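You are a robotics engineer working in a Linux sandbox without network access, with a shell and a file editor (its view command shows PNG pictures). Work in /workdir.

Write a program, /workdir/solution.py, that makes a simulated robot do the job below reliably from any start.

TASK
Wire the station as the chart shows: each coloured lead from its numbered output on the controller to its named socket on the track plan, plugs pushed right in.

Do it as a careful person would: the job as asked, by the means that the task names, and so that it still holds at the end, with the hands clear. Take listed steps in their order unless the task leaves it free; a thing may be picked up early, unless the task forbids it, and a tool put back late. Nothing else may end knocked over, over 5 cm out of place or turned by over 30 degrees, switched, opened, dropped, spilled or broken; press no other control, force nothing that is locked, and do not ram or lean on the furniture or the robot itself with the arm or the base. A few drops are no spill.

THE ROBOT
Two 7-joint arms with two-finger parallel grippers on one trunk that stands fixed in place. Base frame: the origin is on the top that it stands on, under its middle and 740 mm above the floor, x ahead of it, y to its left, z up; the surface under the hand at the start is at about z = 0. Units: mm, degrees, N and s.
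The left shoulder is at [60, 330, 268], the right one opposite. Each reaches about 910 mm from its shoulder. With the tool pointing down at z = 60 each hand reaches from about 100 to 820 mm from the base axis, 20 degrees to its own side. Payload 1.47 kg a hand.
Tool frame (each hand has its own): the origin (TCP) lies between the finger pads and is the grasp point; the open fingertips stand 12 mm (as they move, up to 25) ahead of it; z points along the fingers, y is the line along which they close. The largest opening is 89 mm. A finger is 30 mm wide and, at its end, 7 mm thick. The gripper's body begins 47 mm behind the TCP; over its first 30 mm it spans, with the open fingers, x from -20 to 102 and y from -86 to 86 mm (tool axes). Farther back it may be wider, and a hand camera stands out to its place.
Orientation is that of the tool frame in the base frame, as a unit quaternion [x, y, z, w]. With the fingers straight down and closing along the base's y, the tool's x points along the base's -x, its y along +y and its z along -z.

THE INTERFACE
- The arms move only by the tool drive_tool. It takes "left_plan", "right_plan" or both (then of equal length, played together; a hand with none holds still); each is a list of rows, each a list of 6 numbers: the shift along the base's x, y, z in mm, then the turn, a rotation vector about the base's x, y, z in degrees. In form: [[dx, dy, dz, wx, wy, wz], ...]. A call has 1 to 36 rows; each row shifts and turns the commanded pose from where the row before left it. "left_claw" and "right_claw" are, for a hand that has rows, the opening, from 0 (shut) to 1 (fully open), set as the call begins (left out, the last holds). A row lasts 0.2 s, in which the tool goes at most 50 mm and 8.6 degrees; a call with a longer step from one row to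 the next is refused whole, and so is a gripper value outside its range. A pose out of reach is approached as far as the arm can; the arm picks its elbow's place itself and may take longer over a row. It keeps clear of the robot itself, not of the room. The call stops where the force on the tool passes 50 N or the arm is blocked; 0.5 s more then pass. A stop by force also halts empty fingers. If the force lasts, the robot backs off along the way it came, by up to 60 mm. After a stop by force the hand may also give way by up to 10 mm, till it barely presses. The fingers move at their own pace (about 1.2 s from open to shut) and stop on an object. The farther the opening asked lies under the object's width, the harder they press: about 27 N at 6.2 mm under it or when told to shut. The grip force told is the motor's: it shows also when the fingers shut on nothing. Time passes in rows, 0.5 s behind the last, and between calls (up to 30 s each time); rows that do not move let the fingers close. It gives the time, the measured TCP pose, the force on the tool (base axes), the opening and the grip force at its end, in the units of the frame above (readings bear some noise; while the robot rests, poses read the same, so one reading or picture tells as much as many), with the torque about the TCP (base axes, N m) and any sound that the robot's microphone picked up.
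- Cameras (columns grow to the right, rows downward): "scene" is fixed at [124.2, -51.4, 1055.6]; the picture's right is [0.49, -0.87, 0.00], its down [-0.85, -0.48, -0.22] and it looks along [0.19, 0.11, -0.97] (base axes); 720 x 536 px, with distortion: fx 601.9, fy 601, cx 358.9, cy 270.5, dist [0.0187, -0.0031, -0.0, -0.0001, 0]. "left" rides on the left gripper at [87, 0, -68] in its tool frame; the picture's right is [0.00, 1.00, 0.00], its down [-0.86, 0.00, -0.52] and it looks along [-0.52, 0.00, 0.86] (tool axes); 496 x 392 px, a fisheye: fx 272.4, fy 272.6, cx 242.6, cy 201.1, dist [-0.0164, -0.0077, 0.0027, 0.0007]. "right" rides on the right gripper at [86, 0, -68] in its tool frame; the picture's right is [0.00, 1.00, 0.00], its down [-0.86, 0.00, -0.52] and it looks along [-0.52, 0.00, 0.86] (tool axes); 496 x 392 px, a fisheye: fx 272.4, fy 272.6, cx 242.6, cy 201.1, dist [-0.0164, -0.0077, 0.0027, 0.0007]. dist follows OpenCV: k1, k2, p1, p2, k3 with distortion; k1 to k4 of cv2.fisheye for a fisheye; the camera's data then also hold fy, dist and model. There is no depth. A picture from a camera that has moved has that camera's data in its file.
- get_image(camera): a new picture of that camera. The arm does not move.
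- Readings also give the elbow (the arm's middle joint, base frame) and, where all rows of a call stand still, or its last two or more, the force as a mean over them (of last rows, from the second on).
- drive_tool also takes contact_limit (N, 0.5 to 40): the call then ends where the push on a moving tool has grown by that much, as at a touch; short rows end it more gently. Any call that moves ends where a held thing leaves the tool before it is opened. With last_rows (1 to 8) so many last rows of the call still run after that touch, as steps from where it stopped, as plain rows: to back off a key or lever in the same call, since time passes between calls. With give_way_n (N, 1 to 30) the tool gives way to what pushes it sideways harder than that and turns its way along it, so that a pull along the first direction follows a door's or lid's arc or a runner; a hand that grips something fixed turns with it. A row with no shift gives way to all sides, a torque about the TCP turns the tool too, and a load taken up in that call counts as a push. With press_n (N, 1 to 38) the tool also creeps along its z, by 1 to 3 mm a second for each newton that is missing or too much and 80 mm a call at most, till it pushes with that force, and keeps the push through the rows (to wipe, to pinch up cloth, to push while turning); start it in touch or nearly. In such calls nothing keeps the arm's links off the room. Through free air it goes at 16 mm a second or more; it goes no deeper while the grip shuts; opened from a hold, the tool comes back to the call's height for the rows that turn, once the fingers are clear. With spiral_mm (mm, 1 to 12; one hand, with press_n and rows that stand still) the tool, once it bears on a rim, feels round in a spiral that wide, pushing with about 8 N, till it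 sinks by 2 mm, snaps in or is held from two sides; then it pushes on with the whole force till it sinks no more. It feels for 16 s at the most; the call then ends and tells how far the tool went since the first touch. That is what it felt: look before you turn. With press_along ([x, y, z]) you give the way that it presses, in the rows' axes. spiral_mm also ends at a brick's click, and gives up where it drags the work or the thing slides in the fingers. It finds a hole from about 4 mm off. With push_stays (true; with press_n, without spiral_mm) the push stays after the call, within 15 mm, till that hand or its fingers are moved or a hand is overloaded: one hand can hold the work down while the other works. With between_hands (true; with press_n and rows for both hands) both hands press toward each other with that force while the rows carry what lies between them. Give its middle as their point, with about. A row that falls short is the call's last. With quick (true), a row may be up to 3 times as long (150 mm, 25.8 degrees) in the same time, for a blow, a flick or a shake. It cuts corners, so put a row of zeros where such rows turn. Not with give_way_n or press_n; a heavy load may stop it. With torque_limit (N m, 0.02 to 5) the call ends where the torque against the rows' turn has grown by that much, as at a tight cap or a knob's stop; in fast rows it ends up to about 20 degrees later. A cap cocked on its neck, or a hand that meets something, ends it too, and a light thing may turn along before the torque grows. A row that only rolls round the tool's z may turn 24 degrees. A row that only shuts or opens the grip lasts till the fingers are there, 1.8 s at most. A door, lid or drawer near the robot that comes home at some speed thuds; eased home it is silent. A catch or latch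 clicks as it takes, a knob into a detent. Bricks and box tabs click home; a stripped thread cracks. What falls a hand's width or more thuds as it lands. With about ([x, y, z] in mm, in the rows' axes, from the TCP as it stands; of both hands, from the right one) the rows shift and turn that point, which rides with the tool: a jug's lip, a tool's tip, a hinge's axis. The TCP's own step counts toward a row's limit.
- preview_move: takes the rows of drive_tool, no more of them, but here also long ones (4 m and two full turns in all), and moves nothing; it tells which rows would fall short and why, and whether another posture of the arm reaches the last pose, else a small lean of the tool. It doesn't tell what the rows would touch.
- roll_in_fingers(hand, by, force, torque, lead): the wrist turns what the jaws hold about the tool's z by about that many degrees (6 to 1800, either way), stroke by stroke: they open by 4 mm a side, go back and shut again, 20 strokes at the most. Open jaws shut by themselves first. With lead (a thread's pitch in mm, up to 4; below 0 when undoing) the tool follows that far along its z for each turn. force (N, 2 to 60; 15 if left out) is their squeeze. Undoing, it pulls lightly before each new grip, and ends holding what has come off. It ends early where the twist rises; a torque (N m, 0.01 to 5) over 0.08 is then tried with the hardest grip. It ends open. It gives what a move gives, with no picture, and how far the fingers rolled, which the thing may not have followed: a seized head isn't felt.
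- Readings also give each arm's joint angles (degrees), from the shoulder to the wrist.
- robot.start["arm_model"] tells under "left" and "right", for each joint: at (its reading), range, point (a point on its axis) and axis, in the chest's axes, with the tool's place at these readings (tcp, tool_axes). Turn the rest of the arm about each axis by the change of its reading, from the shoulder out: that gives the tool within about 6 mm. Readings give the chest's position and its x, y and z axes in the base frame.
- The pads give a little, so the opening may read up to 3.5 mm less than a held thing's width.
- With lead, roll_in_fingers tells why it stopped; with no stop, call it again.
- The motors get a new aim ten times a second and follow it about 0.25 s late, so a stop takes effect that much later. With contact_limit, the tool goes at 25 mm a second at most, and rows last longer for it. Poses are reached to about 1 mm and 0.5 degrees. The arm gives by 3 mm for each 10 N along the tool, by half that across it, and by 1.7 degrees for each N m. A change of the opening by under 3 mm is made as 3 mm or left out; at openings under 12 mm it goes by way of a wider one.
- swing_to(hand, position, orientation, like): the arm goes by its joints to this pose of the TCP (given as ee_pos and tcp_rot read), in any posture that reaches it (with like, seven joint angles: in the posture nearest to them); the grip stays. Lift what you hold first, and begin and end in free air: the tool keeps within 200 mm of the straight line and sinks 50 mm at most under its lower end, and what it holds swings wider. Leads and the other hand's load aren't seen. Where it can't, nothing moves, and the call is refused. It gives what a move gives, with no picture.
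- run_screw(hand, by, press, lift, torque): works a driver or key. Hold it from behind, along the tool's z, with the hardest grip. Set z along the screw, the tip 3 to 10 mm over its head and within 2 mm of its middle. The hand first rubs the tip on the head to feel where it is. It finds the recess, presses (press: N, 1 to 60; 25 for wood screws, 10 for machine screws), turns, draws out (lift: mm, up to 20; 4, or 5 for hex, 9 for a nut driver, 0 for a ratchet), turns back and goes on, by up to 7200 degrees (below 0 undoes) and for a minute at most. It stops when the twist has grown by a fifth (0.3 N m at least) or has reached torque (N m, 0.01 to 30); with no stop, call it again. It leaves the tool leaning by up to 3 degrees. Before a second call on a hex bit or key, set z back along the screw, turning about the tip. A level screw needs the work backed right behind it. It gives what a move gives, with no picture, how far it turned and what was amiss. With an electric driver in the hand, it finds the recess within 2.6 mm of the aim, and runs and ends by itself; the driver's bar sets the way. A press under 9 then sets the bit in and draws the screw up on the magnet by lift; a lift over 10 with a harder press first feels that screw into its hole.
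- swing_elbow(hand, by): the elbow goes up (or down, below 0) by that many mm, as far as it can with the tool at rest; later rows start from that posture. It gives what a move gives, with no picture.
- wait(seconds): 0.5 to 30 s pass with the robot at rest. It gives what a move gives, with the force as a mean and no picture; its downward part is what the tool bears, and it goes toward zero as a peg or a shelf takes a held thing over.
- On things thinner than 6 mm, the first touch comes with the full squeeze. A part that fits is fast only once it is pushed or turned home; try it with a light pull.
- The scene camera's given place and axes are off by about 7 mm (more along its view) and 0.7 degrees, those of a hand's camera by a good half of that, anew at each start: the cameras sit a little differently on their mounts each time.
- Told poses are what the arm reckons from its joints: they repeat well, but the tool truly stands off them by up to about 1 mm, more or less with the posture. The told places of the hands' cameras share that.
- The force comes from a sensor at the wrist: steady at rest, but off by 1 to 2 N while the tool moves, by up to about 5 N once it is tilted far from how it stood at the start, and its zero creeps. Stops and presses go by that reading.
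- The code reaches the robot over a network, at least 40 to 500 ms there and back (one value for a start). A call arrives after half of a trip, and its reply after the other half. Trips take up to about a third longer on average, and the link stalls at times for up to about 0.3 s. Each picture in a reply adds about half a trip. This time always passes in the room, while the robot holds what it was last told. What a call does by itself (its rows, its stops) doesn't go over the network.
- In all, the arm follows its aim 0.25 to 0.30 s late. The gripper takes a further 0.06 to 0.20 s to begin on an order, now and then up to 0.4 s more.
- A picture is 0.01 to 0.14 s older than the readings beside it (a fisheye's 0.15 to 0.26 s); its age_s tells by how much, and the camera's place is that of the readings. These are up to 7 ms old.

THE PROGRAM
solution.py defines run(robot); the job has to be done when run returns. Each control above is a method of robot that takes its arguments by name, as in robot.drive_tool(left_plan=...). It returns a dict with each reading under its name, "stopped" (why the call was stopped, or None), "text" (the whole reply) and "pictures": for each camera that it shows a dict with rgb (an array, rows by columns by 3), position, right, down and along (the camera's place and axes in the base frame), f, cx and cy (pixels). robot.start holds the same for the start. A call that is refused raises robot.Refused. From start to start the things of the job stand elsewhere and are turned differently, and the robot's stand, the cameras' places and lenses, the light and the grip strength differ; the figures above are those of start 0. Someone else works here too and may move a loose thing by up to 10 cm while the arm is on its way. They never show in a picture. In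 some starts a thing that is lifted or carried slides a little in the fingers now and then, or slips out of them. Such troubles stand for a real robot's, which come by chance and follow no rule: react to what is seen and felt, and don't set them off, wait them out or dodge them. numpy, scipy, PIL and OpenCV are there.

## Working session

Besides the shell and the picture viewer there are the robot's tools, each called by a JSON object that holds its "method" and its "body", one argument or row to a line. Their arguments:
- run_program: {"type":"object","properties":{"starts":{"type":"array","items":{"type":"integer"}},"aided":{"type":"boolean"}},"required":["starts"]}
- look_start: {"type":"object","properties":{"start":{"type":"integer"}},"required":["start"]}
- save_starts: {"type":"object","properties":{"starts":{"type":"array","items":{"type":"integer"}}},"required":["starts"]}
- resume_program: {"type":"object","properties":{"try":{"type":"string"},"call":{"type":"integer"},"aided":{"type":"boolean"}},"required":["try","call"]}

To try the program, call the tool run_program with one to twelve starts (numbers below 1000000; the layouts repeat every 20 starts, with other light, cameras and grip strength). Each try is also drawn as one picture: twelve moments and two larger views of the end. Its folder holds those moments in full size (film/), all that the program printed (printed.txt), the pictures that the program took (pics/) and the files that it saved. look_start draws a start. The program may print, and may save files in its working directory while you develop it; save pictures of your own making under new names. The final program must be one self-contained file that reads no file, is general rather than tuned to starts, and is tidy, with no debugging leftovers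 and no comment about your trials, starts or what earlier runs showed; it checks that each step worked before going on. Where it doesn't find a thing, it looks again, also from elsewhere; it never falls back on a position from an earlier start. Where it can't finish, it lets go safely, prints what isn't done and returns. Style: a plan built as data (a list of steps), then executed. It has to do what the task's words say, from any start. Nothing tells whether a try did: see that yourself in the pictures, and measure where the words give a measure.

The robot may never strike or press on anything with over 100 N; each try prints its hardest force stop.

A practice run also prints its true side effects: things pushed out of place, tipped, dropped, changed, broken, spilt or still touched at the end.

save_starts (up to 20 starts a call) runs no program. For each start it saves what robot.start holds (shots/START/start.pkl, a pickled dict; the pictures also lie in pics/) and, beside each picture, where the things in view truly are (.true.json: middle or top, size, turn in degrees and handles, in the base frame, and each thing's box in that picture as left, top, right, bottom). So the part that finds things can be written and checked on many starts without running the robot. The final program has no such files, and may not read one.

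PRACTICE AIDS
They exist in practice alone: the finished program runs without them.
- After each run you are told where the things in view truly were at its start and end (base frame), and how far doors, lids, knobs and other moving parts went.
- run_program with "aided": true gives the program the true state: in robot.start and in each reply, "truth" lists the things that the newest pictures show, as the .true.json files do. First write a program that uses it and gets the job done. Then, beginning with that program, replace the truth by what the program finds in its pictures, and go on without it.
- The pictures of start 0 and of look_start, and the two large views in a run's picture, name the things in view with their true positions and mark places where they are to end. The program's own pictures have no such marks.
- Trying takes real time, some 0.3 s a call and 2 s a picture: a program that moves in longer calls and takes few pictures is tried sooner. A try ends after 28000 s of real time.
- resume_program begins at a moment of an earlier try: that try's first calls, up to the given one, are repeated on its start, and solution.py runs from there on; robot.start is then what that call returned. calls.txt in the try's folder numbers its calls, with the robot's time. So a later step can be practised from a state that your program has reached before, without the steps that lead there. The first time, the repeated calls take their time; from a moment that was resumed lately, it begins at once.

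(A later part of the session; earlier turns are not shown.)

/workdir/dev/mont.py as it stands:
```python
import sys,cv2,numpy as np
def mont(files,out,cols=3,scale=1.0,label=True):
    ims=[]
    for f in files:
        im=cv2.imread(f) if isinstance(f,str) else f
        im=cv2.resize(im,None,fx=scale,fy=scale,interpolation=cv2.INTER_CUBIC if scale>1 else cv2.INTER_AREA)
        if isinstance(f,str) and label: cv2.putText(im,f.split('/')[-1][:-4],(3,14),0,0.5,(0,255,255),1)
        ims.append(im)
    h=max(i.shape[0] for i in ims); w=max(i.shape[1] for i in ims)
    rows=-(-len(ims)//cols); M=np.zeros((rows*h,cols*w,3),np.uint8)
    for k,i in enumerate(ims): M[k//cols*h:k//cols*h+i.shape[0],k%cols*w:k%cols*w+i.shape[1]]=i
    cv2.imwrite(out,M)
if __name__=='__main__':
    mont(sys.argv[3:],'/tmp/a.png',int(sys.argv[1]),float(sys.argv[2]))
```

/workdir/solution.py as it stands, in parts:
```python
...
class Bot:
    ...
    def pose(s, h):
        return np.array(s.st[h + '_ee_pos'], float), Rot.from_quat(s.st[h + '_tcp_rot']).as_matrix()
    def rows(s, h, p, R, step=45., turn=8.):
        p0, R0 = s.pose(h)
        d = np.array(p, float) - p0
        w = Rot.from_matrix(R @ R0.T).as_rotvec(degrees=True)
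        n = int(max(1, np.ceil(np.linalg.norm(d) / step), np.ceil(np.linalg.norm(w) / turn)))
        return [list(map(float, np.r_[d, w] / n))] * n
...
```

View /tmp/a.png

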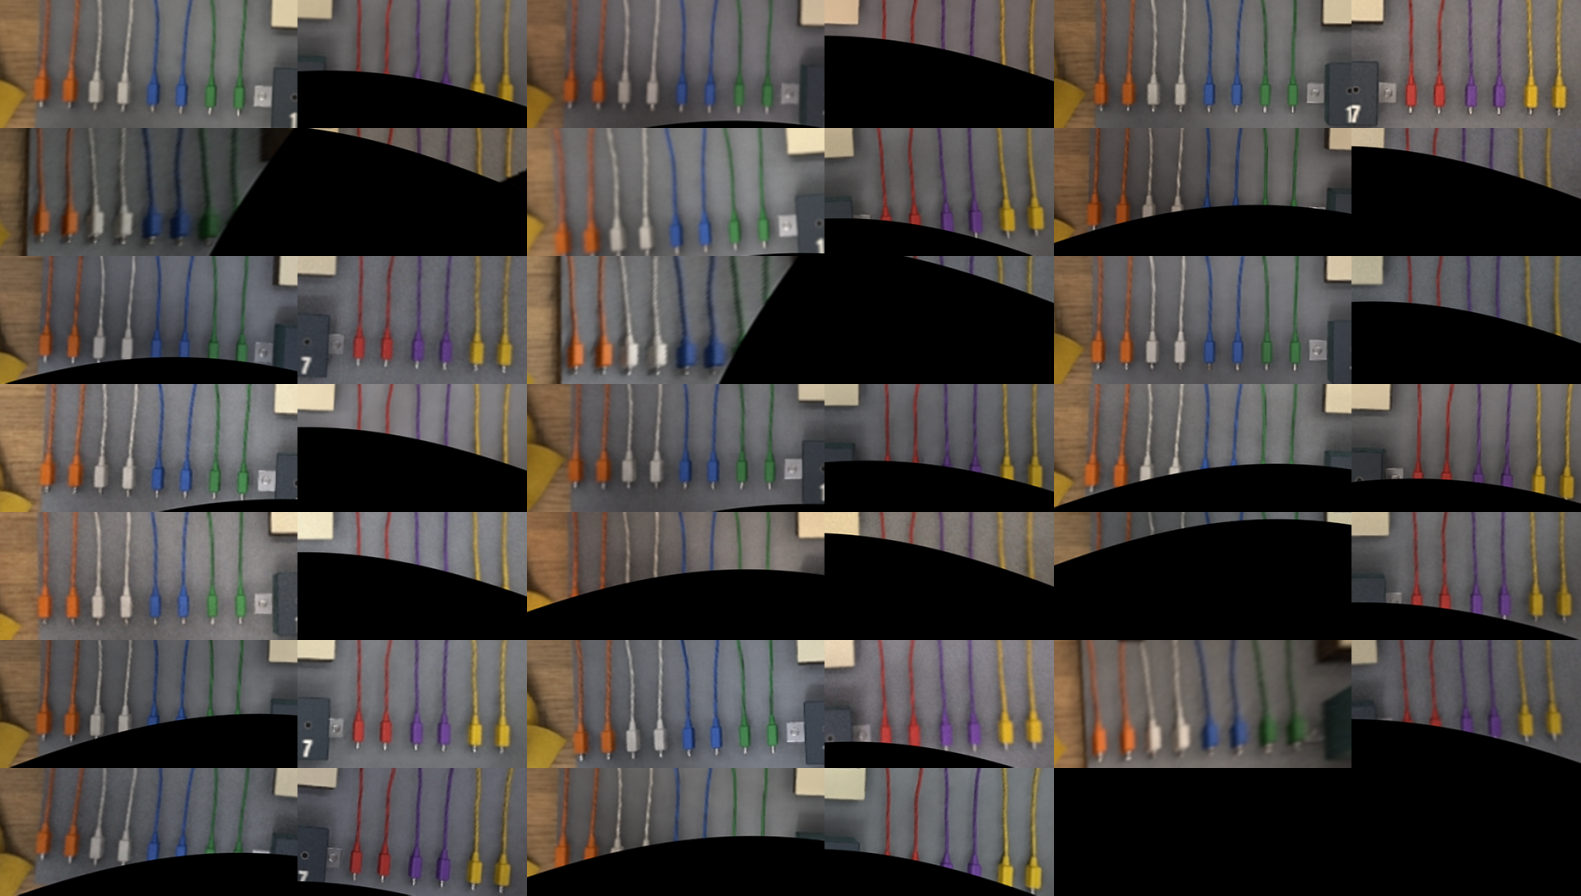

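```bash
mkdir -p /workdir/dev/src && cd /workdir/dev/src && cat > 10_base.py <<'EOF'
import itertools
from dataclasses import dataclass, field

import cv2
import numpy as np
from scipy.optimize import least_squares, linear_sum_assignment
from scipy.spatial.transform import Rotation

SIDE = {"left": 1, "right": -1}
UP = np.array([0.0, 0.0, 1.0])

# The equipment, in mm. Station axes: origin at output 4, x toward the track plan, y to the left.
BOARD_TOP, PLAN_TOP, CONTROLLER_TOP = 12.0, 38.0, 48.0
OUTPUTS = {f"output {n}": (0, 42 * (4 - n), CONTROLLER_TOP) for n in range(1, 8)}
PLAN_SOCKETS = {name: (x, y, PLAN_TOP) for name, (x, y) in {
    "LAMPS": (177, 105), "WEST": (113, 85), "LOOP": (153, 5), "MAIN": (113, 0),
    "YARD": (181, -85), "EAST": (113, -85), "SIGNAL": (139, -135)}.items()}
SOCKETS = {**OUTPUTS, **PLAN_SOCKETS}
HALF_BODY, HALF_WIDTH, PIN, SLEEVE = 13.0, 6.0, 10.0, 10.0


class Trouble(Exception):
    """A step did not work."""


# ---------------------------------------------------------------- geometry

def turn(axis, degrees):
    return Rotation.from_euler(axis, degrees, degrees=True).as_matrix()


def unit(vector):
    return vector / np.linalg.norm(vector)


def tool_axes(yaw, lean):
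    """Fingers down with the camera toward the robot, then leant (camera side up) and yawed."""
    return turn("z", yaw) @ turn("y", 180 + lean)


@dataclass
class Pose:
    at: np.ndarray
    axes: np.ndarray

    def shifted(self, by):
        return Pose(self.at + by, self.axes)

    def raised(self, by):
        return self.shifted(by * UP)

    def to_base(self, points):
        return np.asarray(points, float) @ self.axes.T + self.at

    def to_local(self, points):
        return (np.asarray(points, float) - self.at) @ self.axes

    def step_to(self, other):
        """Shift and rotation vector (degrees) that lead to the other pose."""
        return np.r_[other.at - self.at, Rotation.from_matrix(other.axes @ self.axes.T).as_rotvec(degrees=True)]

    def stepped(self, step):
        return Pose(self.at + step[:3], Rotation.from_rotvec(step[3:], degrees=True).as_matrix() @ self.axes)


def camera_pose(at, yaw, lean):
    """The tool's pose that puts its camera at a point."""
    axes = tool_axes(yaw, lean)
    return Pose(np.asarray(at, float) - axes @ [87, 0, -68], axes)


class View:
    """A picture of a hand's fisheye camera. `mount` corrects the camera's told place and axes."""

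    def __init__(self, picture, tool, opening, mount):
        self.picture, self.tool, self.opening = picture, tool, opening
        self.rgb = picture["rgb"].astype(np.float32)
        told = np.array([picture["right"], picture["down"], picture["along"]], float).T
        self.camera = Pose(picture["position"] + told @ mount[:3],
                           told @ Rotation.from_rotvec(mount[3:], degrees=True).as_matrix())

    def remounted(self, mount):
        return View(self.picture, self.tool, self.opening, mount)

    def project(self, points):
        p, k = self.picture, self.picture["dist"]
        q = self.camera.to_local(points)
        off_axis = np.hypot(q[..., 0], q[..., 1]) + 1e-9
        angle = np.arctan2(off_axis, q[..., 2])
        scale = angle * np.polyval([k[3], k[2], k[1], k[0], 1], angle ** 2) / off_axis
        return np.stack([p["f"] * q[..., 0] * scale + p["cx"], p["fy"] * q[..., 1] * scale + p["cy"]], -1)

    def sample(self, image, points, outside=0):
        """An image of this view, read where a grid of points shows."""
        pixels = self.project(points).astype(np.float32)
        return cv2.remap(image, pixels[..., 0], pixels[..., 1], cv2.INTER_LINEAR, borderValue=outside)

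    def clear(self):
        """1 where the picture shows the room, 0 on the hand's own fingers and in the dark corners."""
        height, width = self.rgb.shape[:2]
        mask = np.zeros((height, width), np.uint8)
        cv2.circle(mask, (width // 2, height // 2), int(0.55 * width), 1, -1)
        gap = self.opening / 2
        tip = 25 - 13 * (self.opening / 89) ** 3
        for side in (-1, 1):
            for part in (((gap - 1, gap + 9, tip + 2), (gap - 1, gap + 15, -20)),
                         ((gap - 1, gap + 22, -12), (gap + 4, gap + 55, -50))):
                corners = [(x, side * y, z) for inner, outer, z in part for y in (inner, outer) for x in (-16, 17)]
                outline = cv2.convexHull(self.project(self.tool.to_base(corners)).astype(np.int32))
                cv2.fillConvexPoly(mask, outline, 0)
        mask[-14:] = 0
        return mask.astype(np.float32)


def level_grid(centre, half_x, half_y, pitch):
    """A level grid of points round a centre, x along its rows and y along its columns."""
    xs, ys = (np.arange(-round(half / pitch), round(half / pitch) + 1) * pitch for half in (half_x, half_y))
    return np.stack(np.broadcast_arrays(xs[:, None], ys[None, :], 0.0), -1) + centre


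# ---------------------------------------------------------------- finding the station

def socket_likeness(view, grid, pitch, on_plan):
    """How much each grid point looks like a socket: a dark disc on the plan, a rimmed hole on the controller."""
    reach = 11.5 if on_plan else 6.5
    radius = np.linalg.norm(level_grid(np.zeros(3), reach, reach, pitch), axis=-1)
    pattern = radius > 8.3 if on_plan else np.select([radius < 2.7, radius < 4.0], [0.0, 1.0], 0.4)
    pattern = cv2.GaussianBlur(pattern.astype(np.float32), (0, 0), 0.6 / pitch)
    score = cv2.matchTemplate(view.sample(view.rgb.mean(2), grid), pattern, cv2.TM_CCOEFF_NORMED)
    score = np.pad(score, pattern.shape[0] // 2)
    return score * cv2.erode(view.sample(view.clear(), grid), np.ones(pattern.shape, np.uint8))


def peaks(score, least, apart):
    """Row and column of each local maximum, the best first."""
    found = np.argwhere((score >= cv2.dilate(score, np.ones((apart, apart), np.uint8))) & (score > least))
    return found[np.argsort(-score[tuple(found.T)])]


def find_station(view):
    """The station's rough pose from the pattern of the plan's sockets, or None."""
    grid = level_grid(np.r_[view.camera.at[:2], PLAN_TOP], 320, 380, 1.0)
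    discs = grid[tuple(peaks(socket_likeness(view, grid, 1.0, True), 0.6, 15)[:30].T)]
    pattern = np.array(list(PLAN_SOCKETS.values()), float)
    best, best_count = None, 4.5
    for (a, b), (p, q) in itertools.product(itertools.combinations(pattern, 2), itertools.permutations(discs, 2)):
        span = np.linalg.norm(b - a)
        if span > 150 and abs(np.linalg.norm(q - p) - span) < 0.04 * span:
            axes = turn("z", np.degrees(np.arctan2((q - p)[1], (q - p)[0]) - np.arctan2((b - a)[1], (b - a)[0])))
            station = Pose((p + q - axes @ (a + b)) / 2, axes)
            misses = np.linalg.norm(station.to_base(pattern)[:, None] - discs, axis=2).min(1)
            count = np.clip(1 - (misses / 8) ** 2, 0, 1).sum()
            if count > best_count:
                best, best_count = station, count
    return best


def spot_socket(view, place, on_plan, within):
    """The pixel of the socket that shows near a place, or None."""
    grid = level_grid(place, within + 12, within + 12, 0.25)
    score = socket_likeness(view, grid, 0.25, on_plan)
    score[np.linalg.norm(grid - place, axis=-1) > within] = 0
    best = np.unravel_index(score.argmax(), score.shape)
    return view.project(grid[best]) if score[best] > 0.65 else None


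def calibrate(views, station):
    """Fit the camera's mount and the station's pose to the sockets in several views."""
    mount = np.zeros(6)
    for within in (12, 3):
        sights = []
        for view in views:
            spotted = {name: spot_socket(view.remounted(mount), station.to_base(place), name in PLAN_SOCKETS, within)
                       for name, place in SOCKETS.items()}
            spotted = {name: pixel for name, pixel in spotted.items() if pixel is not None}
            if spotted:
                sights.append((view, [SOCKETS[name] for name in spotted], np.array(list(spotted.values()))))

        def moved(values):
            return station.stepped(np.r_[values[6:9], 0, 0, values[9]])

        def misses(values):
            pixels = [view.remounted(values[:6]).project(moved(values).to_base(places)) - seen
                      for view, places, seen in sights]
            return np.r_[np.vstack(pixels).ravel(), values[:3] / 8, values[3:6], (station.at[2] + values[8]) * 2]

        if sum(len(places) for _, places, _ in sights) < 20:
            raise Trouble("too few sockets show")
        fit = least_squares(misses, np.r_[mount, np.zeros(4)], loss="cauchy", f_scale=within / 6)
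        mount, station = fit.x[:6], moved(fit.x)
    if np.median(np.abs(fit.fun)) > 0.6:
        raise Trouble("the sockets do not match the station's drawing")
    return mount, station


EOF
cat > 30_arm.py <<'EOF'
# ---------------------------------------------------------------- the arms

class Chain:
    """An arm's kinematics."""

    def __init__(self, start, hand):
        model = start["arm_model"][hand]
        chest = Pose(np.array(start["chest position"]), np.array(start["chest axes"]).T)
        self.zero = np.array(model["at"])
        self.low, self.high = np.array(model["range"]).T
        self.points = chest.to_base(model["point"])
        self.spins = np.array([unit(chest.axes @ axis) for axis in model["axis"]])
        self.crosses = np.array([np.cross(np.eye(3), axis) for axis in self.spins])
        self.tool = Pose(chest.to_base(model["tcp"]), chest.axes @ np.array(model["tool_axes"]).T)

    def forward(self, joints):
        """The tool's pose, and a point and the direction of each joint's axis."""
        angles = np.radians(joints - self.zero)[:, None, None]
        turns = np.eye(3) + np.sin(angles) * self.crosses + (1 - np.cos(angles)) * self.crosses @ self.crosses
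        axes, shift, points, spins = np.eye(3), np.zeros(3), [], []
        for point, spin, own in zip(self.points, self.spins, turns):
            points.append(axes @ point + shift)
            spins.append(axes @ spin)
            axes = axes @ own
            shift = points[-1] - axes @ point
        return Pose(axes @ self.tool.at + shift, axes @ self.tool.axes), np.array(points), np.array(spins)

    def solve(self, joints, goal, rounds=8):
        """The joints that reach a pose by the least motion, as the arm itself picks them, or None."""
        for _ in range(rounds):
            tool, points, spins = self.forward(joints)
            error = tool.step_to(goal) * np.repeat([1 / 300, np.pi / 180], 3)
            if np.linalg.norm(error) < 2e-3:
                return joints
            jacobian = np.vstack([np.cross(spins, tool.at - points).T / 300, spins.T])
            for _ in range(3):
                change = np.degrees(jacobian.T @ np.linalg.solve(jacobian @ jacobian.T + 1e-4 * np.eye(6), error))
                stuck = ((joints <= self.low) & (change < 0)) | ((joints >= self.high) & (change > 0))
                if not stuck.any():
                    break
                jacobian[:, stuck] = 0
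            joints = np.clip(joints + change * min(1, 20 / np.abs(change).max()), self.low, self.high)
        return None


def rows_between(start, goal, speed=1.0):
    """Equal rows from one pose to another; speed 1 is nearly the most that a row allows."""
    step = start.step_to(goal)
    count = int(np.ceil(max(np.linalg.norm(step[:3]) / 46, np.linalg.norm(step[3:]) / 8.2, 1e-6) / speed))
    return [step / count] * count


class Arm:
    """One arm with its hand and camera. `aim` is the commanded pose, `pose` the measured one."""

    def __init__(self, robot, hand):
        self.robot, self.hand, self.side = robot, hand, SIDE[hand]
        self.chain = Chain(robot.start, hand)
        self.mount, self.station = np.zeros(6), None
        self.read(robot.start)
        self.aim = self.pose

    def read(self, reply):
        self.pose = Pose(np.array(reply[f"{self.hand}_ee_pos"], float),
                         Rotation.from_quat(reply[f"{self.hand}_tcp_rot"]).as_matrix())
        self.joints = np.array(reply[f"{self.hand}_joint angles"], float)
        self.force = np.array(reply[f"{self.hand}_contact_force"], float)
        self.opening = reply[f"{self.hand}_opening"]
        self.stopped = reply["stopped"]

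    def drive(self, rows, opening=None, **options):
        """Play rows; returns why they were stopped, or None."""
        if opening is not None:
            options[f"{self.hand}_claw"] = min(opening / 89, 1.0)
        for first in range(0, len(rows), 36):
            part = rows[first:first + 36]
            self.read(self.robot.drive_tool(**{f"{self.hand}_plan": np.array(part).tolist()}, **options))
            for row in part:
                self.aim = self.aim.stepped(row)
            if self.stopped or "press_n" in options or np.linalg.norm(self.aim.at - self.pose.at) > 12:
                self.aim = self.pose
            if self.stopped:
                break
        return self.stopped

    def move(self, *goals, speed=1.0, **options):
        legs = zip((self.aim,) + goals, goals)
        return self.drive([row for start, goal in legs for row in rows_between(start, goal, speed)], **options)

    def grip(self, opening):
        self.drive([np.zeros(6)], opening)

    def swing(self, goal, joints):
        self.read(self.robot.swing_to(hand=self.hand, position=goal.at.tolist(), like=joints.tolist(),
                                      orientation=Rotation.from_matrix(goal.axes).as_quat().tolist()))
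        self.aim = self.pose if self.stopped else goal

    def look(self):
        picture = self.robot.get_image(camera=self.hand)["pictures"][self.hand]
        return View(picture, self.pose, self.opening, self.mount)


EOF
cat > ../dbg.py <<'EOF'
# ---- development logging
import pickle, time as _time
LOG = []
_drive, _look, _swing = Arm.drive, Arm.look, Arm.swing
def _fmt(v): return ' '.join('%.1f' % x for x in v)
def _d(self, rows, opening=None, **o):
    want = self.aim
    for r in rows: want = want.stepped(r)
    s = _drive(self, rows, opening, **o)
    e = want.step_to(self.pose)
    print('   %s n=%d %s at %s err %s/%.1f F %s op %.1f J %s %s' % (self.hand[0], len(rows), {k: v for k, v in o.items() if k != 'press_along'} or '', _fmt(self.pose.at), _fmt(e[:3]), np.linalg.norm(e[3:]), _fmt(self.force), self.opening, self.joints.round().astype(int).tolist(), (s or '')[:110]))
    return s
def _l(self):
    v = _look(self)
    LOG.append(dict(hand=self.hand, picture=v.picture, at=v.tool.at, axes=v.tool.axes, opening=v.opening, mount=self.mount.copy(), station=None if self.station is None else (self.station.at, self.station.axes)))
    print('   %s look #%d' % (self.hand[0], len(LOG) - 1))
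    return v
def _s(self, goal, joints):
    _swing(self, goal, joints)
    print('   %s swing at %s err %s J %s wanted %s %s' % (self.hand[0], _fmt(self.pose.at), _fmt(goal.step_to(self.pose)), self.joints.round().astype(int).tolist(), joints.round().astype(int).tolist(), self.stopped or ''))
Arm.drive, Arm.look, Arm.swing = _d, _l, _s
_run = run
def run(robot):
    try: _run(robot)
    finally:
        pickle.dump(LOG, open('log.pkl', 'wb')); print('cpu %.0f' % _time.process_time())
EOF
cat > ../e3.py <<'EOF'
def run(robot):
    arms = [Arm(robot, h) for h in SIDE]
    def park(a):
        goal = Pose(np.array([300., a.side * 400, 330]), tool_axes(a.side * 35, 0))
        a.move(goal)
    for a in arms: park(a)
    for a in arms:
        s = a.side
        a.move(camera_pose([290, s * 60, 400], 0, 15), opening=89); vs = [a.look()]
        st = find_station(vs[0]); print(st.at, st.axes[1, 0])
        for at, yaw, lean in (((70, 40, 270), 70, 10), ((80, 20, 240), -15, 35), ((-20, -30, 240), 20, -15)):
            a.move(camera_pose(st.to_base([at[0], s * at[1], at[2]]), s * yaw, lean)); vs.append(a.look())
        try:
            a.mount, a.station = calibrate(vs, st); print(a.mount.round(2), a.station.at.round(2), np.degrees(a.station.axes[1, 0]))
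        except Trouble as e: print(e)
        if s > 0:
            a.move(camera_pose(st.to_base([50, 0, 385]), 0, -42)); a.look()
        a.move(camera_pose(st.to_base([30, s * 280, 250]), s * 30, 15)); a.look()
        park(a)
EOF
cd ..; cat src/10_base.py src/30_arm.py e3.py dbg.py > ../solution.py
cat > t1.py <<'EOF'
exec(open('src/10_base.py').read()); exec(open('src/30_arm.py').read())
import pickle,time
L=pickle.load(open('../runs/003_start0/log.pkl','rb'))
vs=[View(e['pic'],Pose(np.array(e['st']['left_ee_pos']),Rotation.from_quat(e['st']['left_tcp_rot']).as_matrix()),e['st']['left_opening'],np.zeros(6)) for e in L if e['cam']=='left']
t=time.time(); st=find_station(vs[7]); print(st,time.time()-t)
print(calibrate([vs[i] for i in (7,8,5,1)],st),time.time()-t)
from mont import mont
mont([(v.rgb*(.4+.6*v.clear()[...,None])+60*(1-v.clear()[...,None]))[:,:,::-1].astype(np.uint8) for v in (vs[1],vs[7],vs[8])],'/tmp/a.png')
EOF
python3 t1.py
```

```text
Pose(at=array([249.82845439, -41.9559712 ,   0.        ]), axes=array([[ 0.99912616,  0.04179611,  0.        ],
       [-0.04179611,  0.99912616, -0.        ],
       [-0.        ,  0.        ,  1.        ]])) 0.17611479759216309
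(array([ 1.11403494,  1.34058066,  2.99520481, -0.0390834 ,  0.26871885,
       -0.17438617]), Pose(at=array([251.21105558, -37.8756126 ,   1.12028871]), axes=array([[ 0.99922041,  0.03947874,  0.        ],
       [-0.03947874,  0.99922041,  0.        ],
       [ 0.        ,  0.        ,  1.        ]]))) 1.1295804977416992
```

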